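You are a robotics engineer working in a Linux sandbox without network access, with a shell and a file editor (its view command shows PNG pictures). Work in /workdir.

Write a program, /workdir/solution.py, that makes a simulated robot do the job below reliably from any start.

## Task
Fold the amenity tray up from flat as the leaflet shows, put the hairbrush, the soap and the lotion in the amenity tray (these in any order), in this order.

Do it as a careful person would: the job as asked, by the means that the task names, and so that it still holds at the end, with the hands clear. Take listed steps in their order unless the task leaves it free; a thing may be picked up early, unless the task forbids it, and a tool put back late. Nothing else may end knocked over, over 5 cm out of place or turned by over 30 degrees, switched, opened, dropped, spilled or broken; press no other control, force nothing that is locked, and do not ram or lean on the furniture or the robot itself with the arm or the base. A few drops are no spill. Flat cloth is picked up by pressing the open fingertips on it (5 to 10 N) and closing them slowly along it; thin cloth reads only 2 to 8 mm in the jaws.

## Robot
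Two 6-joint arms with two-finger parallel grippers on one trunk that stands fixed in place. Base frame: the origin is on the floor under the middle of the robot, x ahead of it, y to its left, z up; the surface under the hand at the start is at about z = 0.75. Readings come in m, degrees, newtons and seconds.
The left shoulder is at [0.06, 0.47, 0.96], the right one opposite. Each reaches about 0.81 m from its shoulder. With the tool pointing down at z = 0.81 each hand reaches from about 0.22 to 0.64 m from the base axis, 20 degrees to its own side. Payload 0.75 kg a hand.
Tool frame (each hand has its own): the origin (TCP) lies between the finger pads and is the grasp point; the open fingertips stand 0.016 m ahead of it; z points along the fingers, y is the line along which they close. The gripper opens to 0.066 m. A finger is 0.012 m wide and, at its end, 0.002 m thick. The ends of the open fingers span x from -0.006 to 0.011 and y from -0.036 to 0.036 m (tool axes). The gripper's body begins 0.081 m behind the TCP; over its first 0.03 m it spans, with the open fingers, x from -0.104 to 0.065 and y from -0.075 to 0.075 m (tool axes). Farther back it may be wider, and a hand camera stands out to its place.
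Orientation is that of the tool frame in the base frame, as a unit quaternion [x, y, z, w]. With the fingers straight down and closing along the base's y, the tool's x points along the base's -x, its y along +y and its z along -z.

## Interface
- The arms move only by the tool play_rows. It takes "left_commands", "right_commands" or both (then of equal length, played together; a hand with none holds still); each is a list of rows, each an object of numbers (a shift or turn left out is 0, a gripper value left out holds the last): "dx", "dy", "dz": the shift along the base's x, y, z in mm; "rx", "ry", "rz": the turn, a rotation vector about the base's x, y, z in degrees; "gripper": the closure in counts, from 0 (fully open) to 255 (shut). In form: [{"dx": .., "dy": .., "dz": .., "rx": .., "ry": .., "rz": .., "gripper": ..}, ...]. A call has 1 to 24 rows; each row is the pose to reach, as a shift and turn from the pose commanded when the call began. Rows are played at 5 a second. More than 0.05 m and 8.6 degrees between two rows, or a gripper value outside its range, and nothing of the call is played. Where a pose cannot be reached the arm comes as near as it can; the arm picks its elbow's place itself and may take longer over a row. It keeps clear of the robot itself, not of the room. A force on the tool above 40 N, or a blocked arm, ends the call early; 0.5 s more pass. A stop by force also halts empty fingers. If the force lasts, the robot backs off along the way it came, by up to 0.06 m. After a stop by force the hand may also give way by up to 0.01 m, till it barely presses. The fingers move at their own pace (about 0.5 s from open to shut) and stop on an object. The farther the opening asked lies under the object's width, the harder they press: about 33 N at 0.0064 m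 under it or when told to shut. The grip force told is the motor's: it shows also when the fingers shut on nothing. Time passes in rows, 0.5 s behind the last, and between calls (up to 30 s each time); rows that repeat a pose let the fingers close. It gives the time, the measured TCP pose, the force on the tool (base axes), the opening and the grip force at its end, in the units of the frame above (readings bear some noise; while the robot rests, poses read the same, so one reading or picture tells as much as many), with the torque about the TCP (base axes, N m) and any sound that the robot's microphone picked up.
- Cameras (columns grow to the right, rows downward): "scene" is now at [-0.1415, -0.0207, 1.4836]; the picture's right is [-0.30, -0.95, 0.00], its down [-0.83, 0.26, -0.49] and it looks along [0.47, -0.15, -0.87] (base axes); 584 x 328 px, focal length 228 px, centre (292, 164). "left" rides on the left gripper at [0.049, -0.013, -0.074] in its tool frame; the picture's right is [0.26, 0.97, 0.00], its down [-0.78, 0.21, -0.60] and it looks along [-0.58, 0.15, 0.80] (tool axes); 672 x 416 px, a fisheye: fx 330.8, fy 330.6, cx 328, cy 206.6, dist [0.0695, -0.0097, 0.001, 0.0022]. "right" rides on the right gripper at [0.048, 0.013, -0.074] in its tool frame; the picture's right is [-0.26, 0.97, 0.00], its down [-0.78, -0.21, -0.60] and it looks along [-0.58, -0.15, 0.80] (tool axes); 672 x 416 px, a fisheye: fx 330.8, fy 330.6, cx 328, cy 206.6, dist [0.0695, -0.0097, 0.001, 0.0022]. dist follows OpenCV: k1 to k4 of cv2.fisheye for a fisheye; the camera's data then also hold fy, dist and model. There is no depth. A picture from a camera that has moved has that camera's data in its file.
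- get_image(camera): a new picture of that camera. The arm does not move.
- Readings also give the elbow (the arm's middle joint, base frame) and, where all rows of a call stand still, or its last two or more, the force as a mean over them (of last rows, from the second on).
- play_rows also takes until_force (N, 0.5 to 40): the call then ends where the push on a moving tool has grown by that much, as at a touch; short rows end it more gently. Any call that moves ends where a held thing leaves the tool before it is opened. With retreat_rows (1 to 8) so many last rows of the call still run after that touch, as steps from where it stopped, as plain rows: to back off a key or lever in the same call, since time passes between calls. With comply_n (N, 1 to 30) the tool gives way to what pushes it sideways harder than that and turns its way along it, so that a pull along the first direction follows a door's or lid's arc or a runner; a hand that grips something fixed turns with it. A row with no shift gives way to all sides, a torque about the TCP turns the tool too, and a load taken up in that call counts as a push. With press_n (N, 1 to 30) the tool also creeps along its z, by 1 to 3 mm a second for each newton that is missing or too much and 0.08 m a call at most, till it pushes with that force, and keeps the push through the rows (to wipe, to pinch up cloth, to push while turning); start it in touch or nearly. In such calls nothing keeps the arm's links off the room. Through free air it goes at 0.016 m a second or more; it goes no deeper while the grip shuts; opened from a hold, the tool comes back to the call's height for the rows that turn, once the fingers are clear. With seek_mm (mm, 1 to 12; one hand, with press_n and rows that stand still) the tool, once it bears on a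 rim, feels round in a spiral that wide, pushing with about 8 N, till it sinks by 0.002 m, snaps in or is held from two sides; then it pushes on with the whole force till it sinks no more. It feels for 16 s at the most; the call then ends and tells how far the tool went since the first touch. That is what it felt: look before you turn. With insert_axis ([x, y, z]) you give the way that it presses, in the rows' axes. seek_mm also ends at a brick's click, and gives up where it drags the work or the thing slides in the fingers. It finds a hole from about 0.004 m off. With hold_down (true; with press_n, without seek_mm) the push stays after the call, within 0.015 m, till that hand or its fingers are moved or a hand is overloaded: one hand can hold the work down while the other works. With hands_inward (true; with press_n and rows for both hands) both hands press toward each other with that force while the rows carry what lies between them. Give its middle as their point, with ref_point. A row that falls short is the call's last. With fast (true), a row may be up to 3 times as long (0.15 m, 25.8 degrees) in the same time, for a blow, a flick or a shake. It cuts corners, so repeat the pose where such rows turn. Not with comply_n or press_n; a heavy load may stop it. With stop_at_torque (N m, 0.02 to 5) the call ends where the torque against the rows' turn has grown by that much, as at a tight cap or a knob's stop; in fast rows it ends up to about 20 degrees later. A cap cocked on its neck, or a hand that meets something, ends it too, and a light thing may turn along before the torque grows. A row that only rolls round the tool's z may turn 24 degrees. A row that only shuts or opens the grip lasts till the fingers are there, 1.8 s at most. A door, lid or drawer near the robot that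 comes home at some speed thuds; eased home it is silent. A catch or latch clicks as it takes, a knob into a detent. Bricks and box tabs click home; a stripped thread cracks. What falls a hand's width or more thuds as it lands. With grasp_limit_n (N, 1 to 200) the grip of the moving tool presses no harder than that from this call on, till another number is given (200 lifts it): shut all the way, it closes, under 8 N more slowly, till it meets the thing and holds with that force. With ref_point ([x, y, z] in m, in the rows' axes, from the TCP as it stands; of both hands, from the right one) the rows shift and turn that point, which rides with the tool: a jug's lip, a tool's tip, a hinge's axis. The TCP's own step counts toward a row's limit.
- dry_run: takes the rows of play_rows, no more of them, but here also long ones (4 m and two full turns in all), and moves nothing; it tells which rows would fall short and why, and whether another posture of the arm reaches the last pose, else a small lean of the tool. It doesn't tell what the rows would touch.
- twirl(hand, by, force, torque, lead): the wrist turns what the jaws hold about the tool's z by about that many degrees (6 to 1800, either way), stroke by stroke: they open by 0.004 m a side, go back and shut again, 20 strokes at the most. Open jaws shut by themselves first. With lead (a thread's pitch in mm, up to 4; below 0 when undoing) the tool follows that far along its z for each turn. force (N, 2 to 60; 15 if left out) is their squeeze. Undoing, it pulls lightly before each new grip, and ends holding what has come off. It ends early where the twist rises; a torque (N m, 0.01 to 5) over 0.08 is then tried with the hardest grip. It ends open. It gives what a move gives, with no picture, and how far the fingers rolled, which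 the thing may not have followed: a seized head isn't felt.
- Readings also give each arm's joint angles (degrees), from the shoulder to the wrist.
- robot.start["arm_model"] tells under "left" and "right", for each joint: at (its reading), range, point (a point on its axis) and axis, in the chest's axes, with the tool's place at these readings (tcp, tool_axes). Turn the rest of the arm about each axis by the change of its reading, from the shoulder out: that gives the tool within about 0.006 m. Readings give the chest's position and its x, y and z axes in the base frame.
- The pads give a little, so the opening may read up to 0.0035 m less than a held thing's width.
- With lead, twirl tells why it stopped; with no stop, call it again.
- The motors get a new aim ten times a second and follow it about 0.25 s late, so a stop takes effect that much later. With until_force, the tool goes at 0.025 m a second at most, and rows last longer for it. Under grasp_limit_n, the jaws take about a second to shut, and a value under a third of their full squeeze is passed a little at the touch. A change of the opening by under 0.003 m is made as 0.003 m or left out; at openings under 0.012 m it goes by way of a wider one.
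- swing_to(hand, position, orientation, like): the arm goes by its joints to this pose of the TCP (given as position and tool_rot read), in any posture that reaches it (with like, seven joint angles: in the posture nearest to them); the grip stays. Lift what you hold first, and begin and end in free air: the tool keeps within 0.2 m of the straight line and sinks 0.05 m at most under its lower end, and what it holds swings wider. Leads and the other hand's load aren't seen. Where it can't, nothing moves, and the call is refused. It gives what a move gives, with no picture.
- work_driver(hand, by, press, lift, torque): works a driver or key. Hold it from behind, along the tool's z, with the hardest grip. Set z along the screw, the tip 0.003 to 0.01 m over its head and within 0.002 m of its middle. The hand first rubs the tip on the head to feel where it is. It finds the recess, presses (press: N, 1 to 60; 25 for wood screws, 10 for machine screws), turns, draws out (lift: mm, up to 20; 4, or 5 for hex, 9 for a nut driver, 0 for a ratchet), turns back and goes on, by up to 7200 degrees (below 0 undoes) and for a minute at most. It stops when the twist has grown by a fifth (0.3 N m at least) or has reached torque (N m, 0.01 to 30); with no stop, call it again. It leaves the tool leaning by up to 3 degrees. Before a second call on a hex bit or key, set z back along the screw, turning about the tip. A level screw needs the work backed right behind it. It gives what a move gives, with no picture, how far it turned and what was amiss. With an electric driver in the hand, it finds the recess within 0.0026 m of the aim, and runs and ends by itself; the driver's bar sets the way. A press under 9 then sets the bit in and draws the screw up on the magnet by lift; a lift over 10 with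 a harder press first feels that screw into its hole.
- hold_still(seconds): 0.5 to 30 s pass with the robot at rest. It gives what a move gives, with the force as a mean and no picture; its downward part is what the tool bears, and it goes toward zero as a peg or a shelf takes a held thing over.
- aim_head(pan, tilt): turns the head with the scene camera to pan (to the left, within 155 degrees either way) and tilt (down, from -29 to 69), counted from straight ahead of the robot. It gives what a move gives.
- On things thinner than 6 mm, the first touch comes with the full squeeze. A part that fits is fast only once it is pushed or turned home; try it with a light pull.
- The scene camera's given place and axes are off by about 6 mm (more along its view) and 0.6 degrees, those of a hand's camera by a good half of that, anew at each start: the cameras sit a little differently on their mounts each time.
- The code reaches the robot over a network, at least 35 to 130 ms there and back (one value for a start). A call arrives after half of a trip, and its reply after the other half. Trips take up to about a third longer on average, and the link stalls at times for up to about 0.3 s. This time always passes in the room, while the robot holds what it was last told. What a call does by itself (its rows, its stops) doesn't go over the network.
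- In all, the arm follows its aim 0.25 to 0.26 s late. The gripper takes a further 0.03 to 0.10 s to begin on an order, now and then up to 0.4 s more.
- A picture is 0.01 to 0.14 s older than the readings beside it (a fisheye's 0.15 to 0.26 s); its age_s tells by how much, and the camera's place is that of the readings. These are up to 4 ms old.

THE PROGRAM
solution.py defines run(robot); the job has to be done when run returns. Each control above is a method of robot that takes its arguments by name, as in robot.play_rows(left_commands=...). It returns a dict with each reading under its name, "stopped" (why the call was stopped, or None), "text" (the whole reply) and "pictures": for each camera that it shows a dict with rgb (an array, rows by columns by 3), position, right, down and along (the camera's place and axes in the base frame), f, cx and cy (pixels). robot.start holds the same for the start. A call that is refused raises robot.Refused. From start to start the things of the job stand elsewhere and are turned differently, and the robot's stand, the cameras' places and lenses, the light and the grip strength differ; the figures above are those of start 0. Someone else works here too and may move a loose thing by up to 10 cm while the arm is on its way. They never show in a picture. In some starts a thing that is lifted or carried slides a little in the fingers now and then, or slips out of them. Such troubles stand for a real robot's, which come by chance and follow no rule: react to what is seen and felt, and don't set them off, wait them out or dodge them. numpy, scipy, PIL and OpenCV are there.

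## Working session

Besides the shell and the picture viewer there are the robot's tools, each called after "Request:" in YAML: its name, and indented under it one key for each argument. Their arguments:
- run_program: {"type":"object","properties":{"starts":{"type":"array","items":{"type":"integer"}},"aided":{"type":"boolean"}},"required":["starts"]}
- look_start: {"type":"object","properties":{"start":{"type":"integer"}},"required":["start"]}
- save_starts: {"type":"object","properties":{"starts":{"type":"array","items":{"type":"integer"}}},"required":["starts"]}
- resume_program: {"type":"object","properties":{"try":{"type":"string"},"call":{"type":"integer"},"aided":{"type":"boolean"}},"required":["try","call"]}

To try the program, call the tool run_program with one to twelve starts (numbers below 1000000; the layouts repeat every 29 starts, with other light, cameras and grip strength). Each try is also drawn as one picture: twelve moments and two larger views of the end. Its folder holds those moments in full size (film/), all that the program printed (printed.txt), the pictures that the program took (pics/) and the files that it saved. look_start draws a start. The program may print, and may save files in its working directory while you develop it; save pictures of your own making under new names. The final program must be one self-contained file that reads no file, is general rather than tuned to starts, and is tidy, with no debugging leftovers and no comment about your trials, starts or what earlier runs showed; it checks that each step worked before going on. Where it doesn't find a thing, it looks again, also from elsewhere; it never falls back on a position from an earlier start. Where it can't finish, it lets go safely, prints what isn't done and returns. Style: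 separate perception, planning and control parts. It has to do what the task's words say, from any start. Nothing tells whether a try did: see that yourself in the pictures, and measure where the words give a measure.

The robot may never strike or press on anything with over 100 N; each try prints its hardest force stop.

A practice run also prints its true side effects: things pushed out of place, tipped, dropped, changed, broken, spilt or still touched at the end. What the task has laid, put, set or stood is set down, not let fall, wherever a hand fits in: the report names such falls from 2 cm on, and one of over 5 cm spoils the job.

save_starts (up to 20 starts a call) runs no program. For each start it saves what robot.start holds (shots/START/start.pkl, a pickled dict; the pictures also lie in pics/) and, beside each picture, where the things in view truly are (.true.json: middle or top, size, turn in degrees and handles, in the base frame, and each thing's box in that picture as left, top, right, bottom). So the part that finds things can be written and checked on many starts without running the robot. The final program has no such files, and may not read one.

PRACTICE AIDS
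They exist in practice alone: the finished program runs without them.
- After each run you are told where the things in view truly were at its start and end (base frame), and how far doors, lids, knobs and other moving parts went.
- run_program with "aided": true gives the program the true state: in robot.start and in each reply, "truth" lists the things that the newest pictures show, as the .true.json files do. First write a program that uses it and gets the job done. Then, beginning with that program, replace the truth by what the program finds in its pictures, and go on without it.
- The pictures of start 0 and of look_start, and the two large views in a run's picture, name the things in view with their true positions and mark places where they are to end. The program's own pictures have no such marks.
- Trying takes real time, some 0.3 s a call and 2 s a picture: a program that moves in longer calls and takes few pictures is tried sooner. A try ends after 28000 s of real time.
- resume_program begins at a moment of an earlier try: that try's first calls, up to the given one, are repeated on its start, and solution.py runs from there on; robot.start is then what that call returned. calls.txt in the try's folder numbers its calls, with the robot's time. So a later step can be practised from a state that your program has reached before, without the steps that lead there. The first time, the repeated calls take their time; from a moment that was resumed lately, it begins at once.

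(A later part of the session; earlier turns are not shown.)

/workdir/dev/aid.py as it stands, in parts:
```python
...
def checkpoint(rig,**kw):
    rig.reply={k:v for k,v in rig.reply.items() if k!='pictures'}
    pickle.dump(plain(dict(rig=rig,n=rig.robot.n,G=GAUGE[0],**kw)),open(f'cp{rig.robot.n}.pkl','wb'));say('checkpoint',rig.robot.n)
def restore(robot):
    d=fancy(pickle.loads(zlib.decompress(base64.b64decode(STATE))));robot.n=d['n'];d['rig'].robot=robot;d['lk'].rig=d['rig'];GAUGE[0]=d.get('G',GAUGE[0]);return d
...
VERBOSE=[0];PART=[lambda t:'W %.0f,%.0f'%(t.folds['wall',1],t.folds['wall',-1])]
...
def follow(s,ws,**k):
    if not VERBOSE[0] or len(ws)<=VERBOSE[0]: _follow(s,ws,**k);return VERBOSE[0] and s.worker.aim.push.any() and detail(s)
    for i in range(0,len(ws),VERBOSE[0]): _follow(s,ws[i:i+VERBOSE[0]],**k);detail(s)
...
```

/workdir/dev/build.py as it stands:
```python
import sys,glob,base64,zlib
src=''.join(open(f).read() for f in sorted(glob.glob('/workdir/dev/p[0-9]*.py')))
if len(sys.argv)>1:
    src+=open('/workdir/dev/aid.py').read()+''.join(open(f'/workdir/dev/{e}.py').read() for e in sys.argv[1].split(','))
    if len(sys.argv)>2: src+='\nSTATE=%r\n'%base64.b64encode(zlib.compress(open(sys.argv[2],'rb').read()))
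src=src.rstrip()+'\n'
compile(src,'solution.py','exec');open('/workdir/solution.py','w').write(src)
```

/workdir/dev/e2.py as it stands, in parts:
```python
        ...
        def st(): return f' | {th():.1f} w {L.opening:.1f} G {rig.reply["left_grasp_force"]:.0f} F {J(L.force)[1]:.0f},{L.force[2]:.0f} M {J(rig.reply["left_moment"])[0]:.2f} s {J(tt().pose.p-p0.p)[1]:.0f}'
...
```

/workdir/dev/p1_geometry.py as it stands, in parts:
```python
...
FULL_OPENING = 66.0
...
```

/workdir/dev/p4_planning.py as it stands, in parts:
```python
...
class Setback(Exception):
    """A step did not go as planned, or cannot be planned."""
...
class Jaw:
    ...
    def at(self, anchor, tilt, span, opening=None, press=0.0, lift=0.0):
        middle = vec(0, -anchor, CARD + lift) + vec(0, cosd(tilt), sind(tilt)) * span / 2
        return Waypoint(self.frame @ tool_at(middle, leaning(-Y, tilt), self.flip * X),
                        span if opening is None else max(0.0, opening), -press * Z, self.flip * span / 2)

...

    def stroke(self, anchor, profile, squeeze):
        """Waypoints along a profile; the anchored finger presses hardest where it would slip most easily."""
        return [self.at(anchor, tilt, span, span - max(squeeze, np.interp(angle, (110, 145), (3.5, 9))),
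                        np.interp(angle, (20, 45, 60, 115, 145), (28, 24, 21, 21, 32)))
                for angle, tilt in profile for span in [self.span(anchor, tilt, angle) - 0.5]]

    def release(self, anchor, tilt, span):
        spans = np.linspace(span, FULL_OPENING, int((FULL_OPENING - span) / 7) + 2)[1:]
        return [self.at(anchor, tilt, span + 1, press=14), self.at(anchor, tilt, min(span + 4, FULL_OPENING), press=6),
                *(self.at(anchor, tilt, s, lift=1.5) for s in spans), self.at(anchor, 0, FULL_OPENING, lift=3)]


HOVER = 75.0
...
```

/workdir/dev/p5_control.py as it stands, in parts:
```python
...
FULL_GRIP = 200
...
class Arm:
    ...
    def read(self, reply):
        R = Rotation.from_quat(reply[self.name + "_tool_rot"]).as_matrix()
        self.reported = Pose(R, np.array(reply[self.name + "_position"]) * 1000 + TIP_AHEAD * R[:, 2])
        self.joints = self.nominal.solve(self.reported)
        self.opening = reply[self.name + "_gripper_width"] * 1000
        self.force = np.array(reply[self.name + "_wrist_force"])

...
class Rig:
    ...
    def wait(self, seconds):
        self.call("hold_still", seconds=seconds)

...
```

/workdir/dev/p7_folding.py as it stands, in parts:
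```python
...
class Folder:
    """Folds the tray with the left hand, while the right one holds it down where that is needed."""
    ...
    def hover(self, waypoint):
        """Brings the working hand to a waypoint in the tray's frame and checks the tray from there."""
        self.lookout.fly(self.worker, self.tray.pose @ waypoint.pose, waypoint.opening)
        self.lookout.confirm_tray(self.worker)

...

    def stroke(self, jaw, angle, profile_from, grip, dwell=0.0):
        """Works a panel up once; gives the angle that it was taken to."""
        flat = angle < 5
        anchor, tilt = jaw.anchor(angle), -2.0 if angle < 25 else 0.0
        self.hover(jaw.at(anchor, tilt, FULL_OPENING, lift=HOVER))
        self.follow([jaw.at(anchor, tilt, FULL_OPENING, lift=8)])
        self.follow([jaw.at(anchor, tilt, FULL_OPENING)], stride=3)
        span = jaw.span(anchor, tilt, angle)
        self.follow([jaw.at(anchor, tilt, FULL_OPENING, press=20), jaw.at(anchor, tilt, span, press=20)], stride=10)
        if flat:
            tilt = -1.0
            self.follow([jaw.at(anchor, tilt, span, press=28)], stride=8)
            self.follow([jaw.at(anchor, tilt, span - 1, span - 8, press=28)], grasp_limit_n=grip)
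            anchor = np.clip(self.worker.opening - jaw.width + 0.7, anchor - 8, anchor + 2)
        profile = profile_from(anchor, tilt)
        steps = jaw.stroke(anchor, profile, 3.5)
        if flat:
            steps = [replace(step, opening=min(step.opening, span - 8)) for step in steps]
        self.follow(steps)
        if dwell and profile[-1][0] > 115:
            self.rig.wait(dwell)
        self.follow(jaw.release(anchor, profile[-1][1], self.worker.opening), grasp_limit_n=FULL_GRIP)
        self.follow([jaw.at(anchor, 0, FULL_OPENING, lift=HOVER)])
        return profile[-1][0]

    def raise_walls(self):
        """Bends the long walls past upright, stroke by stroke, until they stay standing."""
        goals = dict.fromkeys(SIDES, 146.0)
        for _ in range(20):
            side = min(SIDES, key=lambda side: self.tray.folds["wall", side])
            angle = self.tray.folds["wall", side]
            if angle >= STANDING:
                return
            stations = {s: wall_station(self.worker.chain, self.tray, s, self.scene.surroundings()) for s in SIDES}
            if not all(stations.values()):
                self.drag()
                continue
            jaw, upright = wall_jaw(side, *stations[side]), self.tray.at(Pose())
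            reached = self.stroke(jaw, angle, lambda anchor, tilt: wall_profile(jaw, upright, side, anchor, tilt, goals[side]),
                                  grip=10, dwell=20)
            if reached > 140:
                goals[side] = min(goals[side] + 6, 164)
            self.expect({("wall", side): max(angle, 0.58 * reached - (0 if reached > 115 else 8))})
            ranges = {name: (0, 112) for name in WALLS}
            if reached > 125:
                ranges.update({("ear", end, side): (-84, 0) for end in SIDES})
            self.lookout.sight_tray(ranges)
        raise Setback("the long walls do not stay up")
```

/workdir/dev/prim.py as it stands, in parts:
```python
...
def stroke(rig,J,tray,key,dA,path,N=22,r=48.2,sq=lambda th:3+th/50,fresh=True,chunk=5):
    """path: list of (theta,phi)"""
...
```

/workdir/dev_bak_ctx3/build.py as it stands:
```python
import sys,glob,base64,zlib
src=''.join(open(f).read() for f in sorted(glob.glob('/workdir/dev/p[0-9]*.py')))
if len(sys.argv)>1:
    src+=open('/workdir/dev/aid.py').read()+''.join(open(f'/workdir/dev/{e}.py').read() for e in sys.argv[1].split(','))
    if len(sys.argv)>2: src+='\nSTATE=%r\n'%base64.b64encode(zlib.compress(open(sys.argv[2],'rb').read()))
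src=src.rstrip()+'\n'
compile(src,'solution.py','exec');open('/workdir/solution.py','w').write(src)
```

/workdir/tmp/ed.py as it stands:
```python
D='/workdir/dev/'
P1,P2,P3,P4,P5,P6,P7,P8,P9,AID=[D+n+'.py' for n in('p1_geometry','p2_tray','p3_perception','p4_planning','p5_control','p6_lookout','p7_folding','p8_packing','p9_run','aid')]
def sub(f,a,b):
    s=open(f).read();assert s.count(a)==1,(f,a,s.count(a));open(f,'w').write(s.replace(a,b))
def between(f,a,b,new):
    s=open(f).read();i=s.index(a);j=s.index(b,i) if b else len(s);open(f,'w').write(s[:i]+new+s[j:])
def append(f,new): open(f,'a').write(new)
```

```bash
cd /workdir && cat dev/p3_perception.py
```

```text
# ======================================================================================
# Perception
# ======================================================================================

def reported_camera(picture):
    axes = np.column_stack([picture["right"], picture["down"], picture["along"]])
    return Pose(Rotation.from_matrix(axes).as_matrix(), np.array(picture["position"]) * 1000)


def sample(image, pixels, outside=np.nan):
    return ndimage.map_coordinates(image, [pixels[..., 1], pixels[..., 0]], order=1, cval=outside, output=float)


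class View:
    """A picture with its lens, its camera's pose and the parts of it that the robot hides."""

    def __init__(self, picture, camera):
        self.rgb = np.asarray(picture["rgb"])
        self.camera = camera
        self.focal = vec(picture["f"], picture.get("fy", picture["f"]))
        self.centre = vec(picture["cx"], picture["cy"])
        self.fisheye = np.array(picture["dist"]) if picture.get("model") == "fisheye" else None
        self.hidden = np.zeros(self.rgb.shape[:2], np.uint8)
        self.smooth = cv2.GaussianBlur(self.rgb.astype(np.float32), (0, 0), 0.7)
        red, green, blue = np.moveaxis(self.smooth + 6, 2, 0)
        self.teal = np.log((green + blue) / (2 * red))

    def table_colour(self):
        pixels = self.project(box_corners(np.arange(220, 700, 12), np.arange(-450, 560, 12), [TABLE]))
        colours = np.column_stack([sample(self.smooth[..., k], pixels, 0.0) for k in range(3)])
        colours = colours[colours[:, 1] > 0]
        if len(colours) < 50:
            colours = self.smooth[::8, ::8].reshape(-1, 3)
        warmth = np.log((colours[:, 0] + 6) / (colours[:, 2] + 6))
        warm = colours[warmth >= min(0.11, np.percentile(warmth, 90) - 0.08)]
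        return np.median(warm[warm[:, 1] >= np.percentile(warm[:, 1], 30)], axis=0)

    def radius_of(self, angle):
        if self.fisheye is None:
            return np.tan(np.minimum(angle, 1.45))
        return angle * np.polyval([*self.fisheye[::-1], 1], np.minimum(angle, 1.6) ** 2)

    def project(self, points, camera=None):
        camera = camera or self.camera
        local = (points - camera.p) @ camera.R
        off_axis = np.hypot(local[..., 0], local[..., 1]) + 1e-9
        scale = self.radius_of(np.arctan2(off_axis, local[..., 2])) / off_axis
        return local[..., :2] * scale[..., None] * self.focal + self.centre

    def paint(self, mask, solids, camera=None):
        """Draws convex solids, each given by its corners, into a mask."""
        for corners in solids:
            halfway = (corners[:, None] + corners[None]).reshape(-1, 3) / 2
            pixels = np.clip(self.project(halfway, camera), -3000, 3000)
            cv2.fillConvexPoly(mask, cv2.convexHull(np.round(pixels * 8).astype(np.int32)), 1, shift=3)
        return mask

    def hide(self, solids, margin):
        mask = self.paint(np.zeros_like(self.hidden), solids)
        self.hidden |= cv2.dilate(mask, np.ones((2 * margin + 1,) * 2, np.uint8))


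def image_normals(view, camera, points, along, outward):
    """Pixels of edge points and the edges' normals there, which point to the outward side."""
    pixels = view.project(points, camera)
    normals = unit(view.project(points + 0.1 * along, camera) - pixels)[:, ::-1] * (1, -1)
    side = np.sum((view.project(points + 0.1 * outward, camera) - pixels) * normals, axis=1)
    return pixels, normals * np.where(side < 0, -1, 1)[:, None]


def find_steps(channel, pixels, normals, reach, plausible):
    """Looks along each normal for a rise in a channel; gives where it is, and whether there is one.

    plausible(inner, outer) tells which pairs of pixels have the right colours for the edge's two sides.
    """
    span = 12
    offsets = np.arange(-reach - 3, reach + 3.1, 0.5)
    lines = pixels[:, None] + normals[:, None] * offsets[:, None]
    values = sample(channel, lines)
    rise = np.nan_to_num(values[:, 8:-4] - values[:, 4:-8]) * plausible(lines[:, :-span], lines[:, span:])
    rise *= 1 - 0.5 * np.abs(offsets[6:-6]) / reach
    best = rise.argmax(axis=1)
    profile = np.take_along_axis(values, best[:, None] + np.arange(span + 1), axis=1)
    low, high = profile[:, :2].mean(axis=1), profile[:, -2:].mean(axis=1)
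    share = (profile - low[:, None]) / np.maximum(high - low, 1)[:, None]
    offset = offsets[best + span] - 0.5 * (share.sum(axis=1) - 0.5)
    found = (rise.max(axis=1) > 3) & np.isfinite(offset)
    return pixels + normals * np.nan_to_num(offset)[:, None], found


@dataclass
class Edges:
    """Model points matched with edges in a picture."""
    which: np.ndarray
    pixels: np.ndarray
    normals: np.ndarray
    expected: int

    def misfit(self, pixels):
        return np.sum((pixels - self.pixels) * self.normals, axis=1)


def match_outline(view, blank, reach, camera):
    """Matches the flat blank's silhouette with the borders of the teal card in a picture."""
    place, outward, face = blank.pose(RIM_PLACE), RIM_OUTWARD @ blank.pose.R.T, RIM_FACE
    to_camera = camera.p - place
    contour = np.sum(outward * to_camera, axis=1) * np.sum(face * to_camera, axis=1) < 0
    pixels, normals = image_normals(view, camera, place, np.cross(face, outward), outward + face)
    covered = view.paint(view.hidden.copy(), blank.solids(), camera)
    for distance in (3, 5, 8):
        contour &= sample(covered, pixels + distance * normals, 1) < 0.5
    which = np.flatnonzero(contour & (sample(view.hidden, pixels - 3 * normals, 1) < 0.5))
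    red = view.smooth[..., 0]

    def plausible(inner, outer):
        card, beyond = sample(view.teal, inner), sample(view.teal, outer)
        return ((card > 0.3) & (card - beyond > 0.35) & (beyond < 0.3)
                & (sample(red, outer) > 1.8 * sample(red, inner)) & (sample(view.hidden, outer, 1) < 0.5))

    matched, found = find_steps(red, pixels[which], normals[which], reach, plausible)
    return Edges(which[found], matched[found], normals[which][found], len(which))


def robust_fit(misfit, start, spread, scale):
    """Minimises a robust misfit with a prior round zero; gives the result and the data's information."""
    x = np.array(start, float)
    for _ in range(3):
        residual = misfit(x)
        J = np.column_stack([(misfit(x + step) - residual) / 0.01 for step in 0.01 * np.eye(len(x))])
        step = np.zeros_like(x)
        for _ in range(8):
            weight = 1 / (scale ** 2 + (residual + J @ step) ** 2)
            information = J.T @ (J * weight[:, None])
            step = -np.linalg.solve(information + np.diag(spread ** -2.0), J.T @ (residual * weight) + x / spread ** 2)
        x += step
    return x, information


def locate_camera(view, blank):
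    """The camera's pose that fits a flat blank's outline, and its covariance; None if too little fits."""
    spread = vec(20, 20, 20, 4, 4, 4)
    x = np.zeros(6)
    for reach in (36, 24, 14, 8, 4, 3):
        edges = match_outline(view, blank, reach, view.camera.nudged(x))
        if len(edges.which) < 40:
            return None
        points = blank.pose(RIM_PLACE[edges.which])

        def misfit(step):
            return edges.misfit(view.project(points, view.camera.nudged(step)))

        x, information = robust_fit(misfit, x, spread, max(0.6, reach / 6))
    if np.sum(np.abs(misfit(x)) < 0.8) < max(40, 0.55 * edges.expected):
        return None
    return view.camera.nudged(x), np.linalg.inv(information + np.diag(spread ** -2.0))


def finger_samples(opening):
    """Points on the fingers' outlines as their own camera sees them, with directions along and outward."""
    rows = []
    for side, ((a, b, first, last), outward) in itertools.product(SIDES, zip(FINGER_EDGES, (X + Y, Z - Y, -X - Y))):
        a, b = np.array(a), np.array(b)
        for share in np.linspace(first, last, 10):
            rows.append(np.array([a + share * (b - a) + Y * opening / 2, unit(b - a), outward]) * (1, side, 1))
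    return np.moveaxis(np.array(rows), 1, 0)


def locate_mount(views, mount, opening):
    """The camera's pose on the gripper, from the outlines of the open fingers, and its covariance."""
    points, along, outward = finger_samples(opening)
    image = np.mean([view.smooth[..., 1] for view in views], axis=0)
    spread = vec(5, 5, 5, 0.5, 0.5, 0.5)
    x = np.zeros(6)

    def plausible(inner, outer):
        return sample(image, outer) > 1.15 * sample(image, inner)

    for reach in (26, 16, 8, 4, 3):
        pixels, normals = image_normals(views[0], mount.nudged(x), points, along, outward)
        matched, found = find_steps(image, pixels, normals, reach, plausible)
        edges = Edges(np.flatnonzero(found), matched[found], normals[found], len(points))
        x, information = robust_fit(lambda step: edges.misfit(views[0].project(points[found], mount.nudged(step))),
                                    x, spread, max(0.6, reach / 5))
    return mount.nudged(x), np.linalg.inv(information + np.diag(spread ** -2.0))


def whitener(covariance):
    return np.linalg.inv(np.linalg.cholesky(covariance))


@dataclass
class Sighting:
    """A hand camera's pose as measured on the flat blank."""
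    hand: str
    joints: np.ndarray
    camera: Pose
    covariance: np.ndarray


CHAIN_SPREAD = vec(2, 2, 2, 3, 2, 3, 2, 2, 1, 0.2, 0.2, 0.7, 0.7)
MOUNT_SPREAD = vec(4, 4, 5, 0.5, 0.5, 0.5)
READING_NOISE = vec(0.35, 0.35, 0.35, 0.08, 0.08, 0.08)


def calibrate(chains, mounts, finger_fits, sightings, blank):
    """Fits the arms' errors, the cameras' mounts and the blank's true pose to all sightings."""
    hands = list(chains)
    spread = np.r_[np.tile(np.r_[CHAIN_SPREAD, MOUNT_SPREAD], len(hands)), 30, 30, 10]
    weights = [whitener(s.covariance + np.diag(READING_NOISE ** 2)) for s in sightings]
    finger_weights = {hand: whitener(finger_fits[hand][1] + np.diag(READING_NOISE ** 2) / 4) for hand in hands}

    def unpack(x):
        arms = dict(zip(hands, x[:-3].reshape(len(hands), -1)))
        return ({hand: chains[hand].corrected(errors[:13]) for hand, errors in arms.items()},
                {hand: mounts[hand].nudged(errors[13:]) for hand, errors in arms.items()},
                blank.nudged(vec(x[-3], x[-2], 0, 0, 0, x[-1])))

    def misfit(x):
        chain, mount, true_blank = unpack(x)
        parts = [weight @ (chain[s.hand].pose(s.joints) @ mount[s.hand]).step_to(true_blank @ blank.inverse() @ s.camera)
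                 for s, weight in zip(sightings, weights)]
        parts += [finger_weights[hand] @ mount[hand].step_to(finger_fits[hand][0]) for hand in hands]
        return np.concatenate([*parts, x / spread])

    x = least_squares(misfit, np.zeros(len(spread)), x_scale=spread, max_nfev=5).x
    return unpack(least_squares(misfit, x, x_scale=spread, loss="soft_l1", f_scale=2.5, max_nfev=8).x)


def shades_of(rgb, table):
    """How far each pixel is of each colour that matters, judged against the table's colour."""
    relative = np.log((rgb + 6) / (table + 6)).astype(np.float32)
    light = relative[..., 1]
    red, blue = relative[..., 0] - light, relative[..., 2] - light
    dim = ramp(-light, 0.6, 0.9)
    teal = ramp(-red - 0.17 * dim, 0.25, 0.48) * ramp(-blue, -0.9, -0.7)
    grey = np.minimum(ramp(blue - red, 0.14, 0.3), ramp(-red, 0.02, 0.08)) * (1 - teal)
    return {"teal": teal,
            "white": grey * (1 - dim),
            "dark": np.maximum(grey * dim, ramp(-light, 1.5, 1.8) * (1 - teal)),
            "pink": np.minimum(ramp(blue + red, 0.18, 0.36), ramp(red, -0.04, 0.04)),
            "amber": ramp(red - blue, 0.14, 0.32) * ramp(-blue, 0.05, 0.15),
            "bare": (np.abs(red - 0.03) < 0.14) * (blue < 0.13) * (blue > -0.5) * (light > -1.3)}


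class Chart:
    """A picture redrawn on a level plane round a thing, and where it shows that thing's colours."""

    def __init__(self, view, thing, half, cell):
        self.eye, self.cell = view.camera.p, cell
        self.corner = thing.pose.p - vec(half, half, 0)
        count = 16 * int(np.ceil(half / cell / 8))
        columns, rows = np.meshgrid(np.arange(count) * cell, np.arange(count) * cell)
        points = self.corner + np.stack([columns, rows, 0 * rows], axis=-1)
        pixels = view.project(points).astype(np.float32)
        shades = shades_of(cv2.remap(view.smooth, pixels, None, cv2.INTER_LINEAR), view.table_colour())
        main, *others = (shades[colour] for colour in thing.colours)
        self.shown = np.minimum(main + sum(others) * self.patches(main, 26), 1)
        self.ground = np.maximum(shades["bare"], shades["teal"])
        veiled = self.shown > 0.5
        for colour in {"dark", "white", "pink", "amber"} - set(thing.colours):
            veiled |= self.patches(shades[colour], 0) > 0
        veiled = cv2.morphologyEx(veiled.astype(np.uint8), cv2.MORPH_CLOSE, self.disc(3.5)) * (self.shown <= 0.5)
        self.known = (cv2.remap(1 - view.hidden, pixels, None, cv2.INTER_NEAREST) * (1 - veiled)).astype(np.float32)

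    def disc(self, radius):
        return cv2.getStructuringElement(cv2.MORPH_ELLIPSE, (2 * int(round(radius / self.cell)) + 1,) * 2)

    def patches(self, shade, margin):
        """Where a colour covers more than a thin line, with a margin round it."""
        return cv2.dilate(cv2.morphologyEx((shade > 0.6).astype(np.uint8), cv2.MORPH_OPEN, self.disc(2)), self.disc(margin))

    def paint(self, solids):
        mask = np.zeros(self.shown.shape, np.uint8)
        for corners in solids:
            stretch = (self.eye[2] - self.corner[2]) / np.maximum(self.eye[2] - corners[:, 2:], 8)
            cells = (self.eye + (corners - self.eye) * stretch - self.corner)[:, :2] / self.cell
            cv2.fillConvexPoly(mask, cv2.convexHull(np.round(cells * 16).astype(np.int32)), 1, shift=4)
        return mask

    def soften(self, image, blur):
        """The known part of an image, blurred and thinned out so that its squares sum to an area."""
        factor = 2 ** int(np.clip(np.log2(blur / self.cell), 0, 4))
        small = cv2.resize(image * self.known, None, fx=1 / factor, fy=1 / factor, interpolation=cv2.INTER_AREA)
        return cv2.GaussianBlur(small, (0, 0), blur / self.cell / factor).ravel() * self.cell * factor

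    def misfit(self, solids):
        """The area in which the picture differs from the solids' silhouette."""
        return np.sum(np.abs(self.paint(solids) - self.shown) * self.known) * self.cell ** 2

    def agreement(self, thing):
        """The areas where the picture shows the thing as expected, and where it plainly does not."""
        mask = self.paint(thing.solids())
        known, shown = self.known > 0.5, self.shown > 0.5
        wrong = known & (shown != mask) & (cv2.dilate(mask, self.disc(14)) > 0)
        wrong = cv2.morphologyEx(wrong.astype(np.uint8), cv2.MORPH_OPEN, self.disc(2.5))
        return vec(np.sum(known & shown & (mask > 0)), wrong.sum()) * self.cell ** 2


def fit_silhouette(charts, thing, play, loose=None):
    """Moves a thing, and bends its loose creases, until its silhouettes fit.

    play is how far its six coordinates may be off, loose the same for creases by their names.
    """
    loose = loose or {}
    spread = np.r_[play, list(loose.values())]
    free = np.flatnonzero(spread)
    grain = np.r_[1, 1, 2, np.full(3, 80 / thing.radius), np.full(len(loose), 1.5)]
    x = np.zeros(len(spread))

    def varied(x):
        return thing.varied(x[:6], dict(zip(loose, x[6:])))

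    def drawn(x, blur):
        solids = varied(x).solids()
        return np.concatenate([chart.soften(chart.paint(solids), blur) for chart in charts])

    for blur in (7, 7, 7, 4, 4, 2.5, 2.5, 1.6, 1.6):
        residual = drawn(x, blur) - np.concatenate([chart.soften(chart.shown, blur) for chart in charts])
        steps = np.diag(grain * blur / 2)[free]
        J = np.column_stack([(drawn(x + step, blur) - drawn(x - step, blur)) / (2 * step.max()) for step in steps])
        weight, prior = 0.9 / blur, spread[free] ** -2.0
        change = np.linalg.solve(weight * J.T @ J + np.diag(prior), weight * J.T @ residual + prior * x[free])
        x[free] -= change / max(1.0, np.abs(change / grain[free]).max() / (3 * blur))
    return varied(x)


def search(chart, guesses, swing, count=1):
    """Slides each guess over a chart and turns it by up to swing; gives the best places, each with a score of up to 1."""
    evidence = (2 * chart.shown - 1) * chart.known
    clutter = np.maximum(chart.shown, 0.4 * (1 - chart.ground))
    found = []
    for guess in guesses:
        for yaw in np.arange(-swing, swing + 1, 6 if guess.radius > 100 else 12):
            turned = guess.at(guess.pose.nudged(vec(0, 0, 0, 0, 0, yaw)))
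            mask = chart.paint(turned.solids())
            ring = cv2.dilate(mask, chart.disc(12)) - cv2.dilate(mask, chart.disc(4))
            left, top, width, height = cv2.boundingRect(mask | ring)
            inner, outer = (m[top:top + height, left:left + width].astype(np.float32) for m in (mask, ring))
            scores = (cv2.matchTemplate(evidence.astype(np.float32), inner / inner.sum(), cv2.TM_CCORR)
                      - cv2.matchTemplate(clutter.astype(np.float32), outer / outer.sum(), cv2.TM_CCORR))
            for _ in range(count):
                _, score, _, (column, row) = cv2.minMaxLoc(scores)
                found.append((score, turned.at(turned.pose.shifted(vec(column - left, row - top, 0) * chart.cell))))
                cv2.circle(scores, (column, row), int(guess.radius / chart.cell), -9, -1)
    best = []
    for score, thing in sorted(found, key=lambda pair: -pair[0]):
        if all(np.linalg.norm(thing.pose.p - other.pose.p) > thing.radius for _, other in best):
            best.append((score, thing))
    return best[:count]


def disagreement(charts, thing):
    """The share of a thing's silhouettes that the pictures contradict; 1 where they hardly show it."""
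    right, wrong = np.sum([chart.agreement(thing) for chart in charts], axis=0)
    return min(1.0, wrong / right) if right > 0.15 * thing.radius ** 2 else 1.0


def scan_folds(charts, tray, ranges):
    """Tries each crease over its range of angles; one that the pictures do not show stays as expected."""
    for name, (low, high) in ranges.items():
        expected = tray.folds[name]

        def cost(angle):
            solids = tray.with_folds({name: angle}).solids()
            return sum(chart.misfit(solids) for chart in charts) + 1.5 * abs(angle - expected)

        tray = tray.with_folds({name: min([expected, *np.arange(low, high + 1, 7.0)], key=cost)})
    return tray


def measure(views, guess, play, ranges=None):
    """Fits a thing to the pictures, with its creases free within some ranges; gives it and its disagreement."""
    charts = [Chart(view, guess, guess.radius + 45, 0.5 + guess.radius / 500) for view in views]
    for _ in range(2 if ranges else 1):
        guess = fit_silhouette(charts, scan_folds(charts, guess, ranges or {}), play, dict.fromkeys(ranges or {}, 6.0))
    return guess, disagreement(charts, guess)


def candidates(view, guesses, reach, swing, count=1):
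    """Scored places within some reach of the guesses where a picture may show the thing, the likeliest first."""
    first = guesses[0]
    cell = float(np.clip(reach / 120, 2, 4) if first.radius < 100 else 4)
    found = search(Chart(view, first, first.radius + reach, cell), guesses, swing, count)
    return [search(Chart(view, thing, thing.radius + 70, 1.5 + thing.radius / 140), [thing], 12)[0] for _, thing in found]


def find_blank(view, guess, reach):
    """The flat blank as one picture shows it, turned like the guess; None if it is not there."""
    _, rough = candidates(view, [guess], reach, 90)[0]
    blank, wrong = measure([view], rough, vec(15, 15, 0, 0, 0, 8))
    return blank if wrong < 0.25 else None


def place_camera(view, blank):
    """Like locate_camera, for a camera whose pose is known only roughly."""
    _, apparent = candidates(view, [blank], 90, 18)[0]
    apparent, _ = measure([view], apparent, vec(15, 15, 15, 4, 4, 8))
    view.camera = blank.pose @ apparent.pose.inverse() @ view.camera
    return locate_camera(view, blank)


def find_cartons(view):
    """The hairbrush and the soap in a picture from the head; they lie near each other. None if they are not seen."""
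    found = [candidates(view, [on_table(item, y=-150, lift=8)], 480, 90, 4) for item in ITEMS if not item.round]

    def merit(pair):
        (score, one), (other_score, other) = pair
        return min(score, other_score) + (score + other_score) / 2 - max(0, np.linalg.norm(one.pose.p - other.pose.p) - 130) / 300

    pair = max(itertools.product(*found), key=merit)
    return [measure([view], item, vec(10, 10, 0, 0, 0, 10))[0] for _, item in pair] if merit(pair) > 0.4 else None


class Bench:
    """The table's front edge and what may stand on it, as far as one picture from the head tells."""
    CELL = 12.0

    def __init__(self, view, tray, items, headroom):
        """headroom is how high the place of the toiletries counts as taken."""
        free = shades_of(view.smooth, view.table_colour())["bare"].astype(np.uint8)
        known = np.zeros_like(free)
        for thing in (tray, *items):
            view.paint(known, thing.solids())
        free |= cv2.dilate(known, np.ones((11, 11), np.uint8))
        free = cv2.morphologyEx(free, cv2.MORPH_CLOSE, np.ones((3, 3), np.uint8))
        self.front = self.front_edge(view, np.vstack([thing.skin() for thing in (tray, *items)])[:, 0].min())

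        xs, ys, zs = np.arange(self.front + 15, 900, self.CELL), np.arange(-560, 561, self.CELL), np.arange(0, 330, self.CELL)
        grid = box_corners(xs, ys, zs + TABLE).reshape(len(xs), len(ys), len(zs), 3)
        filled = np.logical_and.accumulate(sample(free, view.project(grid), 1) < 0.5, axis=2)
        clutter = grid[filled & ~ndimage.binary_erosion(filled)]
        platform = box_corners([PLATFORM_FRONT], ys, np.arange(TABLE, PLATFORM_TOP, self.CELL))
        board = self.board_under(items)
        self.fixed = np.vstack([clutter, platform, *(board + Z * z for z in np.linspace(0, headroom, int(headroom / 30) + 1))])

    @staticmethod
    def front_edge(view, nearest):
        """Where the lit top ends on the robot's side of the nearest thing that lies on it."""
        xs = np.arange(nearest - 120, nearest + 100, 3.0)
        grid = box_corners(xs, np.arange(-350, 500, 10.0), [TABLE]).reshape(len(xs), -1, 3)
        profile = np.log(sample(view.smooth[..., 0], view.project(grid), 0.0) + 6)
        rise = np.median(profile[4:] - profile[:-4], axis=1)
        peaks = np.flatnonzero((rise > 0.08) & (rise == ndimage.maximum_filter1d(rise, 7)))
        return xs[peaks[-1] + 2] if len(peaks) else nearest

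    @staticmethod
    def board_under(items):
        """Points on the board that the toiletries lie on, which has the table's colour."""
        frame = max(items, key=lambda item: item.size[0]).pose
        local = frame.inverse()(np.vstack([item.skin() for item in items]))
        low, high = local.min(axis=0) - 22, local.max(axis=0) + 22
        points = frame(box_corners(*(np.linspace(low[k], high[k], 18) for k in range(2)), [0]))
        return points * (1, 1, 0) + Z * (TABLE + 8)

    def carries(self, pose):
        """Whether a tray's floor rests on the table at this pose."""
        return pose.p[0] > self.front + 55 and pose(PRISMS["floor"])[:, 0].min() > self.front - 12
```

```bash
cd /workdir && cat dev/aid.py dev/e1.py dev/e2.py tmp/env.py last.sh pics.sh; cat tmp/pl.py | head -40; ls runs | tail -8
```

```text
# ---------------- dev helpers ----------------
import pickle, base64, zlib, traceback, time
np.set_printoptions(precision=1, suppress=True, linewidth=200)
GAUGE=[Pose()];LOG=[];VIEWS=[];TRUTH={}
def say(*a): LOG.append(' '.join(f'{x:.1f}' if isinstance(x,float) else str(x) for x in a))
TN={('wall',1):'back wall',('wall',-1):'front wall'}
for _e,_n in((1,'right'),(-1,'left')):
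    TN.update({('ear',_e,1):_n+' back ear',('ear',_e,-1):_n+' front ear',('outer',_e):_n+' outer wall',('top',_e):_n+' wall top',('inner',_e):_n+' inner wall'})
def true_tray(T,like=None):
    if 'amenity tray' not in T: return None
    t=T['amenity tray'];tray=Tray(Pose.level(t['centre'][0]*1000,t['centre'][1]*1000,750,t['yaw']))
    tray=tray.with_folds({k:T['amenity tray '+n]['now'] if 'amenity tray '+n in T else np.nan for k,n in TN.items()})
    A=[0j];B=[complex(*t['centre'][:2])*1000];P=Tray(Pose(),{k:np.nan_to_num(v) for k,v in tray.folds.items()}).panel_poses()
    for k,n in TN.items():
        par=PANELS[k].parent;ok=True
        while par!='floor': ok&=np.isfinite(tray.folds[par]);par=PANELS[par].parent
        if 'amenity tray '+n in T and ok:
            A.append(complex(*P[k](PANELS[k].hinge+(Y*83.7*k[2] if k[0]=='ear' else 0))[:2]));B.append(complex(*T['amenity tray '+n]['pivot'][:2])*1000)
    A=np.array(A);B=np.array(B);a=np.angle(((B-B.mean())*np.conj(A-A.mean())).sum()+3000*np.exp(1j*np.radians(t['yaw'])));c=B.mean()-A.mean()*np.exp(1j*a)
    tray.pose=Pose.level(c.real,c.imag,750,np.degrees(a))
    if like is not None and abs(wrap(like.yaw-tray.pose.yaw))>90:
        tray=Tray(tray.pose@Pose.level(0,0,0,180),{k:tray.folds[(k[0],*[-v for v in k[1:]])] for k in CREASES})
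    if like is not None: tray.pose=GAUGE[0]@tray.pose
    tray.tilt=t.get('tilt');tray.z=t['centre'][2]*1000
    return tray
def show(t):
    if t is None: return 'none'
    f=lambda *k:'%.0f'%t.folds[k]
    return f"[{t.pose.p[0]:.1f} {t.pose.p[1]:.1f} {t.pose.yaw:.1f}{' tilt %s'%t.tilt if getattr(t,'tilt',0) else ''}] W {f('wall',1)},{f('wall',-1)} "+' '.join(f"{'+' if e>0 else '-'}(e {f('ear',e,1)},{f('ear',e,-1)} o {f('outer',e)},{f('top',e)},{f('inner',e)})" for e in SIDES)
class Spy:
    def __init__(s,robot,n=0): s.r=robot;s.start=robot.start;s.Refused=robot.Refused;s.n=n;s.note(robot.start)
    def note(s,r):
        if r.get('truth') is not None: TRUTH.clear();TRUTH.update({t['name']:t for t in r['truth']})
    def __getattr__(s,k):
        if k.startswith('__'): raise AttributeError(k)
        def f(**kw):
            s.n+=1;r=getattr(s.r,k)(**kw);s.note(r)
            extra=[l for l in r['text'].split('\n') if not l.startswith(('clock','left_','right_','chest','head','left joints','right joints','taken','every row','stops so far'))]
            if extra or r.get('stopped'): say(f'  #{s.n}',' | '.join(extra)[:200],'>>',(r.get('stopped') or '')[:80])
            return r
        return f
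def snap(rig,cam,tag=''):
    if cam=='scene': p=rig.robot.get_image(camera='scene')['pictures']['scene'];v=View(p,reported_camera(p))
    else: v=rig.look(getattr(rig,cam))
    cv2.imwrite(f'v{rig.robot.n:04d}_{tag}.png',v.rgb[...,::-1]);return v
def status(rig,tray,tag,arm=None):
    t=true_tray(TRUTH,tray.pose);s=''
    if arm:
        inv=(t or tray).pose.inverse();s=f' tip {inv(arm.pose((3.2,0,0)))} err {inv.R@(arm.pose.p-arm.aim.pose.p)} F {inv.R@arm.force} w {arm.opening:.1f}'
    say(f'#{rig.robot.n}',tag,show(t)+s);return t
def plain(o):
    if isinstance(o,dict): return {k:plain(v) for k,v in o.items()}
    if isinstance(o,(list,tuple)): return type(o)(plain(v) for v in o)
    if type(o).__name__ in globals() and hasattr(o,'__dict__'): return {'__c':type(o).__name__,**{k:plain(v) for k,v in vars(o).items() if k not in('robot','smooth','teal','rig','overview')}}
    return o
def fancy(o):
    if isinstance(o,dict):
        d={k:fancy(v) for k,v in o.items()}
        if '__c' in d:
            x=object.__new__(globals()[d.pop('__c')]);x.__dict__.update(d)
            if isinstance(x,Rig): x.arms=[x.left,x.right]
            return x
        return d
    if isinstance(o,(list,tuple)): return type(o)(fancy(v) for v in o)
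    return o
def checkpoint(rig,**kw):
    rig.reply={k:v for k,v in rig.reply.items() if k!='pictures'}
    pickle.dump(plain(dict(rig=rig,n=rig.robot.n,G=GAUGE[0],**kw)),open(f'cp{rig.robot.n}.pkl','wb'));say('checkpoint',rig.robot.n)
def restore(robot):
    d=fancy(pickle.loads(zlib.decompress(base64.b64decode(STATE))));robot.n=d['n'];d['rig'].robot=robot;d['lk'].rig=d['rig'];GAUGE[0]=d.get('G',GAUGE[0]);return d
def run(robot):
    t0=time.time();spy=Spy(robot);SPY[:]=[spy]
    try: experiment(spy)
    except Exception: say(traceback.format_exc()[-1100:])
    say('calls',spy.n,'real',time.time()-t0)
    open('log.txt','w').write('\n'.join(LOG)+'\n')
    if VIEWS: pickle.dump(VIEWS,open('views.pkl','wb'))
SPY=[]
def gauge(tray):
    GAUGE[0]=Pose();t=true_tray(TRUTH,tray.pose)
    if t: GAUGE[0]=tray.pose@t.pose.inverse();say('gauge',t.pose.step_to(tray.pose)[[0,1,5]])
def diff(tray):
    t=true_tray(TRUTH,tray.pose)
    return 'no truth' if t is None else f'err {(t.pose.inverse()@tray.pose).p[:2]} {wrap(tray.pose.yaw-t.pose.yaw):.1f} T {short(show(t))}'
def folds(t): return short(show(t).split(']')[1])
def short(s): return re.sub(r' ?[+-]\(e (-?[01]|nan),(-?[01]|nan) o (-?[01]|nan),(-?[01]|nan),(-?[01]|nan)\)','',s)
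def wrapm(cls,name,after=None,before=None):
    f=getattr(cls,name) if not isinstance(cls,dict) else cls[name]
    def g(*a,**k):
        if before: before(*a,**k)
        try: r=f(*a,**k)
        except Setback as e: say(f'#{SPY[0].n} !!',name,e);raise
        if after: after(r,*a,**k)
        return r
    if isinstance(cls,dict): cls[name]=g
    else: setattr(cls,name,g)
def keep(v,rig,arm=None):
    v.n=SPY[0].n;VIEWS.append(dict(n=v.n,jpg=None,cam=arm.name if arm else 'scene',view={k:plain(x) for k,x in vars(v).items() if k not in('smooth','teal','rgb','hidden')},hidden=zlib.compress(v.hidden.tobytes()),png=cv2.imencode('.png',v.rgb[...,::-1])[1].tobytes(),truth=dict(TRUTH),G=plain(GAUGE[0]),tool=plain(arm.pose) if arm else None,opening=arm.opening if arm else None))
wrapm(Rig,'look',keep);wrapm(Rig,'look_with_head',keep)
FITS=[]
def _m(r,views,guess,play,ranges=None):
    FITS.append(r[1]);VIEWS.append(dict(fit=[v.n for v in views],guess=plain(guess),play=play,ranges=ranges,result=plain(r[0]),wrong=r[1]))
wrapm(globals(),'measure',_m)
def fits(): s=' '.join('%.3f'%w for w in FITS[-3:]);FITS.clear();return s
wrapm(Lookout,'sight_tray',lambda r,*a,**k:say(f'#{SPY[0].n} sight',fits(),diff(r),'|',folds(r)))
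wrapm(Lookout,'confirm_tray',lambda r,*a,**k:VERBOSE[0] and say(f'#{SPY[0].n} confirm',fits(),diff(r).split(' T ')[0]))
def _c(r,lk):
    gauge(lk.scene.tray);say('head err',lk.rig.head_error,'front',lk.scene.bench.front)
    for a in lk.rig.arms: say(a.name,a.chain.zero-a.nominal.zero,a.nominal_mount.step_to(a.mount))
wrapm(Lookout,'calibrate',_c)
wrapm(globals(),'place_camera',lambda r,*a:r is None and say('no fit',SPY[0].n,fits()))
def armstate(rig,arm,tray):
    inv=tray.pose.inverse();i=lambda v:'%.0f,%.0f,%.0f'%tuple(v)
    return f'tip {i(inv(arm.pose((3.2,0,0))))} e {i(inv.R@(arm.pose.p-arm.aim.pose.p))} F {i(inv.R@arm.force)} w {arm.opening:.1f}/{arm.aim.opening:.0f} G {rig.reply[arm.name+"_grasp_force"]:.0f}'
VERBOSE=[0];PART=[lambda t:'W %.0f,%.0f'%(t.folds['wall',1],t.folds['wall',-1])]
def detail(s):
    t=true_tray(TRUTH,s.tray.pose);say(f'  #{SPY[0].n}',armstate(s.rig,s.worker,s.tray),*([PART[0](t),'slid %.0f,%.0f'%tuple((s.tray.pose.inverse()@t.pose).p[:2]),t.tilt or ''] if t else []))
_follow=Folder.follow
def follow(s,ws,**k):
    if not VERBOSE[0] or len(ws)<=VERBOSE[0]: _follow(s,ws,**k);return VERBOSE[0] and s.worker.aim.push.any() and detail(s)
    for i in range(0,len(ws),VERBOSE[0]): _follow(s,ws[i:i+VERBOSE[0]],**k);detail(s)
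Folder.follow=follow
wrapm(Folder,'stroke',lambda r,s,jaw,angle,*a,**k:say(f'#{SPY[0].n} stroke at',jaw.frame.p[:2],'from',float(angle),'to',float(r)))
def experiment(robot):
    rig=Rig(robot);lk=Lookout(rig);lk.calibrate();checkpoint(rig,lk=lk)
    VERBOSE[0]=6
    fo=Folder(rig,lk);lk.sight_tray();st=fo.stroke;n=[0]
    def limited(*a,**k):
        n[0]+=1
        if n[0]>6: raise Setback('enough')
        return st(*a,**k)
    fo.stroke=limited
    fo.raise_walls();checkpoint(rig,lk=lk)
def experiment(robot):
    d=restore(robot);rig,lk=d['rig'],d['lk'];fo=Folder(rig,lk);L=rig.left
    for side in SIDES:
      jaw=wall_jaw(side,*wall_station(L.chain,fo.tray,side,fo.scene.surroundings()))
      tt=lambda:true_tray(TRUTH,fo.tray.pose);th=lambda:tt().folds['wall',side];J=lambda v:jaw.frame.R.T@fo.tray.pose.R.T@np.array(v)
      for G,H,dt in((15,0,4),(15,0,8),(15,7,8),(18,7,8),(18,11,8),(12,7,8)):
        a=14.6;fo.hover(jaw.at(a,-2,66,lift=HOVER));t0=-2.5
        def W(t,sp,op,N,H=0): w=jaw.at(a,t,sp,op,press=N);w.push=w.push-jaw.frame.R@Y*H;return w
        fo.follow([jaw.at(a,-3,66,lift=8)]);fo.follow([jaw.at(a,-3,66)],stride=3);sp=jaw.span(a,t0,0)
        fo.follow([W(-3,66,66,10),W(-3,sp,sp,10),W(t0,sp,sp,27)],stride=8);p0=tt().pose
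        s=f'{side} G {G} H {H}: th0 {th():.1f} M {J(rig.reply["left_moment"])[0]:.2f} w {L.opening:.1f}'
        fo.follow([W(t0,sp-1,sp-14,27,H)],grasp_limit_n=G);a=L.opening-jaw.width+0.7
        def st(): return f' | {th():.1f} w {L.opening:.1f} G {rig.reply["left_grasp_force"]:.0f} F {J(L.force)[1]:.0f},{L.force[2]:.0f} M {J(rig.reply["left_moment"])[0]:.2f} s {J(tt().pose.p-p0.p)[1]:.0f}'
        s+=st();fo.follow([W(t0+dt,a+jaw.width-1,sp-14,27,H)],stride=3);s+=st()
        if H==0:
          for g in (12,10,8,6,5,4,3):
            if th()<2: break
            fo.follow([W(t0+dt,a+jaw.width-1,sp-14,27,H)],grasp_limit_n=g);s+=f' {rig.reply["left_grasp_force"]}:{th():.1f}'
        fo.follow([jaw.at(a,t0+dt,L.opening,press=10),jaw.at(a,t0+dt,66),jaw.at(a,0,66,lift=10)],grasp_limit_n=200);say(s)
import sys,glob,pickle,json,time
exec(''.join(open(f).read() for f in sorted(glob.glob('/workdir/dev/p[0-9]*.py')))+open('/workdir/dev/aid.py').read())
def load_cp(f): return fancy(pickle.load(open(f,'rb')))
def start(s): return pickle.load(open(f'/workdir/shots/{s}/start.pkl','rb'))
def truth(s):
    T={}
    for f in glob.glob(f'/workdir/shots/{s}/pics/*.true.json'):
        d=json.load(open(f));d=d if isinstance(d,list) else d.get('things',d)
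        for t in d: T[t['name']]=t
    return T
def montage(ims,cols,scale=1):
    h=max(i.shape[0] for i in ims);w=max(i.shape[1] for i in ims);ims=[cv2.copyMakeBorder(np.ascontiguousarray(i),0,h-i.shape[0],0,w-i.shape[1],0) for i in ims]
    while len(ims)%cols: ims.append(ims[0]*0)
    cv2.imwrite('/workdir/tmp/m.png',cv2.resize(np.vstack([np.hstack(ims[i:i+cols]) for i in range(0,len(ims),cols)])[...,::-1],None,fx=scale,fy=scale,interpolation=cv2.INTER_AREA if scale<1 else cv2.INTER_CUBIC))
def outline(v,things,im=None,col=(255,0,0)):
    im=v.rgb.copy() if im is None else im
    for t in things:
        m=v.paint(np.zeros_like(v.hidden),t.solids());im[(m-cv2.erode(m,np.ones((3,3),np.uint8)))>0]=col
    return im
#!/bin/bash
d=$(ls -d /workdir/runs/* | tail -1); echo $d; cat $d/log.txt
#!/bin/bash
# pics.sh [cols scale glob dir]
d=${4:-$(ls -d /workdir/runs/* | tail -1)}; python3 /workdir/tmp/mont.py /workdir/tmp/m.png ${1:-3} ${2:-0.7} $(eval ls $d/${3:-v*.png})
exec(open('/workdir/tmp/env.py').read())
def scene_of(s):
    st=start(s);T=truth(s);L,R=Arm('left',st),Arm('right',st)
    import os
    f=f'/workdir/runs/055_start{s}/views.pkl'
    tray=Tray(Pose.level(*np.array(T['amenity tray']['centre'][:2])*1000,TABLE,T['amenity tray']['yaw']))
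    items=[it.at(Pose.level(*np.array(T[it.name]['centre'])*1000,T[it.name]['yaw'])) for it in ITEMS]
    p=st['pictures']['scene'];v=View(p,reported_camera(p));b=Bench(v,tray,items)
    x0=b.front if b.front>240 else 205
    lf=T.get('folding leaflet');lx,ly=(lf['centre'][0]*1000-96,lf['centre'][1]*1000+215) if lf else (x0+235,-10 if T['soap']['centre'][1]>-0.25 else -90)
    b.fixed=np.vstack([box_skin(vec(lx,ly-430,750),vec(lx+200,ly,1020),14),box_skin(vec(x0+400,130,750),vec(x0+560,460,880),14),box_corners([PLATFORM_FRONT],np.arange(-560,561,12),np.arange(TABLE,PLATFORM_TOP,12)),Bench.board_under(items)])
    return L,R,Scene(b,tray,items)
f=lambda p:'(%.0f %.0f %.0f)'%(p.p[0],p.p[1],p.yaw)
if __name__=='__main__':
  for s in map(int,sys.argv[1:]):
    L,R,sc=scene_of(s);t0=time.time();txt=f'{s} x0 {sc.bench.front:.0f} {f(sc.tray.pose)}'
    try:
        st=[wall_station(L.chain,sc.tray,k,sc.surroundings()) for k in SIDES]
        if not all(st):
            pr,sh=plan_drag(L.chain,sc);txt+=f' drag {sh[:2]}';sc.tray=sc.tray.at(sc.tray.pose.shifted(sh))
        else: txt+=f' st {st}'
        sc.tray=sc.tray.with_folds({('wall',k):89 for k in SIDES})
        for end in (0,1):
            if end==0 and abs(wrap(sc.tray.pose.yaw-80))>90: sc.tray=sc.tray.reversed()
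            H=holding_poses(sc.tray);g,path=plan_carry(L.chain,sc,work_poses(L.chain,R.chain,sc,H));sc.tray=sc.tray.at(path[-1]);h=plan_hold(R.chain,path[-1],H,sc.surroundings())[0].pose;hl=path[-1].inverse()@h
            txt+=f' | {f(path[-1])} n{len(path)} gx{g.pose.p[0]:.0f} H{len(H)} lean {np.degrees(np.arccos(-h.R[2,2])):.0f} at {hl.p[:2]} to {bearing(-hl.R[0,2],-hl.R[1,2]):.0f}'
            sc.tray=sc.tray.with_folds({**end_folds(1,90,90,90),('ear',1,1):90,('ear',1,-1):90}).reversed()
    except Setback as e: txt+=' FAIL '+str(e)
    print(txt,'%.0fs'%(time.time()-t0),flush=True)
055_start27
055_start7
056_start0
057_start0
058_start0
059_start0
060_start0
061_start0
```

```bash
cd /workdir && cat > tmp/e.py <<'EOF'
exec(open('/workdir/tmp/ed.py').read())
sub(P4,"np.interp(angle, (20, 45, 60, 115, 145), (28, 24, 21, 21, 32)))","np.interp(angle, (20, 45, 60, 115, 145), (26, 22, 19, 18, 24)))")
sub(P4,"return [self.at(anchor, tilt, span + 1, press=14), self.at(anchor, tilt, min(span + 4, FULL_OPENING), press=6),",
"return [self.at(anchor, tilt, span + 1, press=11), self.at(anchor, tilt, min(span + 4, FULL_OPENING), press=4),")
between(P7,"    def stroke(self","    def raise_walls",'''    def stroke(self, jaw, angle, profile_from, grip, dwell=0.0):
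        """Works a panel up once; gives the angle that it was taken to."""
        flat = angle < 6
        anchor, tilt = jaw.anchor(angle), np.interp(angle, (6, 25), (-2.5, 0))
        span = jaw.span(anchor, tilt, angle)
        self.hover(jaw.at(anchor, tilt - 0.5, FULL_OPENING, lift=HOVER))
        self.follow([jaw.at(anchor, tilt - 0.5, FULL_OPENING, lift=8)])
        self.follow([jaw.at(anchor, tilt - 0.5, FULL_OPENING)], stride=3)
        self.follow([jaw.at(anchor, tilt - 0.5, FULL_OPENING, press=10), jaw.at(anchor, tilt - 0.5, span, press=10),
                     jaw.at(anchor, tilt, span, press=27 if angle < 25 else 22)], stride=8)
        if flat:
            self.follow([jaw.at(anchor, tilt, span - 1, span - 14, press=27)], grasp_limit_n=grip)
            anchor = np.clip(self.worker.opening - jaw.width + 0.7, anchor - 8, anchor + 2)
        profile = profile_from(anchor, tilt)
        steps = jaw.stroke(anchor, profile, 3.5)
        if flat:
            steps = [replace(step, opening=min(step.opening, span - 14)) if a - t < 38 else step
                     for step, (a, t) in zip(steps, profile)]
        self.follow(steps)
        if dwell and profile[-1][0] > 115 and self.worker.opening < steps[-1].opening + 14:
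            self.rig.wait(dwell)
        self.follow(jaw.release(anchor, profile[-1][1], self.worker.opening), grasp_limit_n=FULL_GRIP)
        self.follow([jaw.at(anchor, 0, FULL_OPENING, lift=HOVER)])
        return profile[-1][0]

''')
sub(P7,"grip=10, dwell=20","grip=14, dwell=20")
EOF
python3 tmp/e.py && cat > dev/e1.py <<'EOF'
def experiment(robot):
    d=restore(robot);rig,lk=d['rig'],d['lk'];fo=Folder(rig,lk)
    VERBOSE[0]=6;st=fo.stroke;n=[0]
    def limited(*a,**k):
        n[0]+=1
        if n[0]>8: raise Setback('enough')
        return st(*a,**k)
    fo.stroke=limited
    fo.raise_walls();checkpoint(rig,lk=lk)
EOF
python3 dev/build.py e1 runs/058_start0/cp83.pkl; sed -n 1,400p dev/prim.py | grep -n "def overbend" -A32 | cut -c1-220
```

```text
137:def overbend(rig,J,tray,key,th0,top=150,hold=20,r=48.2,fresh=True):
138-    L=J.arm;dA=min(40,63.5-r*cosd(th0)-1.5*sind(th0));W=lambda phi,w,cmd,hh=0:Waypoint(J.pose(dA,phi,w,hh),cmd,-J.N*Z)
139-    def rep(tag):
140-        t=TT(tray);A,B=J.tips();say(f'  {tag} ang',t.folds[key],t.folds['ear',1,key[1]],'A',A,'B',B,f'w {L.opening:.1f} G',rig.reply['left_grasp_force'],f'N {J.N:.0f} F',J.T.R.T@L.force,J.T.step_to(t.pose)[[0,1,5]],t
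141-    J.N=0
142-    if fresh: rig.travel(L,J.pose(dA,0,66,75),66);snap(rig,'left')
143-    rig.move(L,W(0,66,66,8));rig.move(L,W(0,66,66),stride=3);J.N=20;rig.move(L,W(0,66,66),stride=10)
144-    for a0,a1 in((th0,125),(125,138),(138,144),(144,top)):
145-        rows=[]
146-        for a in np.linspace(a0,a1,int((a1-a0)/3)+2)[1:]:
147-            p=np.interp(a,[th0,125,145],[0,36,42]);J.N=np.interp(a,[115,145],[20,33]);w=contact_w(dA,p,a,r)-0.5;rows.append(W(p,w,max(0,w-np.interp(a,[110,145],[3.5,9]))))
148-        rig.move(L,*rows);rep(f'th {a:.0f} phi {p:.0f} w {w:.1f}')
149-    rig.take(rig.robot.hold_still(seconds=hold));rep('held')
150-    w0=L.opening;J.N=14;rig.move(L,W(p,w0,w0),stride=30);J.N=8;rig.move(L,*[W(q,w,w+1) for a in np.linspace(135,85,8) for q in [np.interp(a,[85,135],[18,40])] for w in [contact_w(dA,q,a,r)+2]])
151-    J.N=0;rig.move(L,W(15,66,66,3),W(0,66,66,3),W(0,66,66,75));rep('back')
152-def carry(rig,tray,side,goal,dyaw,lift=4,x=0,wall=90):
153-    L=rig.left;T=TT(tray).pose
154-    for sx in SIDES:
155-        G=lambda h:tool(Pose(),vec(x,side*59,26+h),-Z,sx*X)
156-        TS=[Pose.level(*(T.p+(goal-T.p)*min(1,2*s)),T.yaw+dyaw*s) for s in np.linspace(0,1,int(abs(dyaw)/5)+3)]
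157-        js=[L.chain.solve(t@G(0))[5] for t in TS]
158-        if np.abs(js).max()<170 and np.abs(np.diff(js)).max()<30: break
159-    say('carry',sx,js[0],js[-1])
160-    rig.travel(L,T@G(70),40);rig.move(L,T@G(0));rig.grip(L,0);status(rig,tray,'pinch',L)
161-    n=len(TS)//4+1
162-    for i in range(0,len(TS),n):
163-        rig.move(L,*[t@G(lift) for t in TS[i:i+n]]);tray=Tray(TS[i:i+n][-1]);status(rig,tray,'turn',L)
164-    rig.move(L,TS[-1]@G(0));rig.grip(L,30);rig.move(L,TS[-1]@G(80));snap(rig,'left');status(rig,tray,'up',L)
165-    return tray
166-def end_all(rig,tray):
167-    L,R=rig.left,rig.right;T=TT(tray).pose
168-    rig.travel(L,tool(T,vec(130,0,130),-Z,-X),40)
169-    hold(rig,T,-45);status(rig,tray,'held',R)
```

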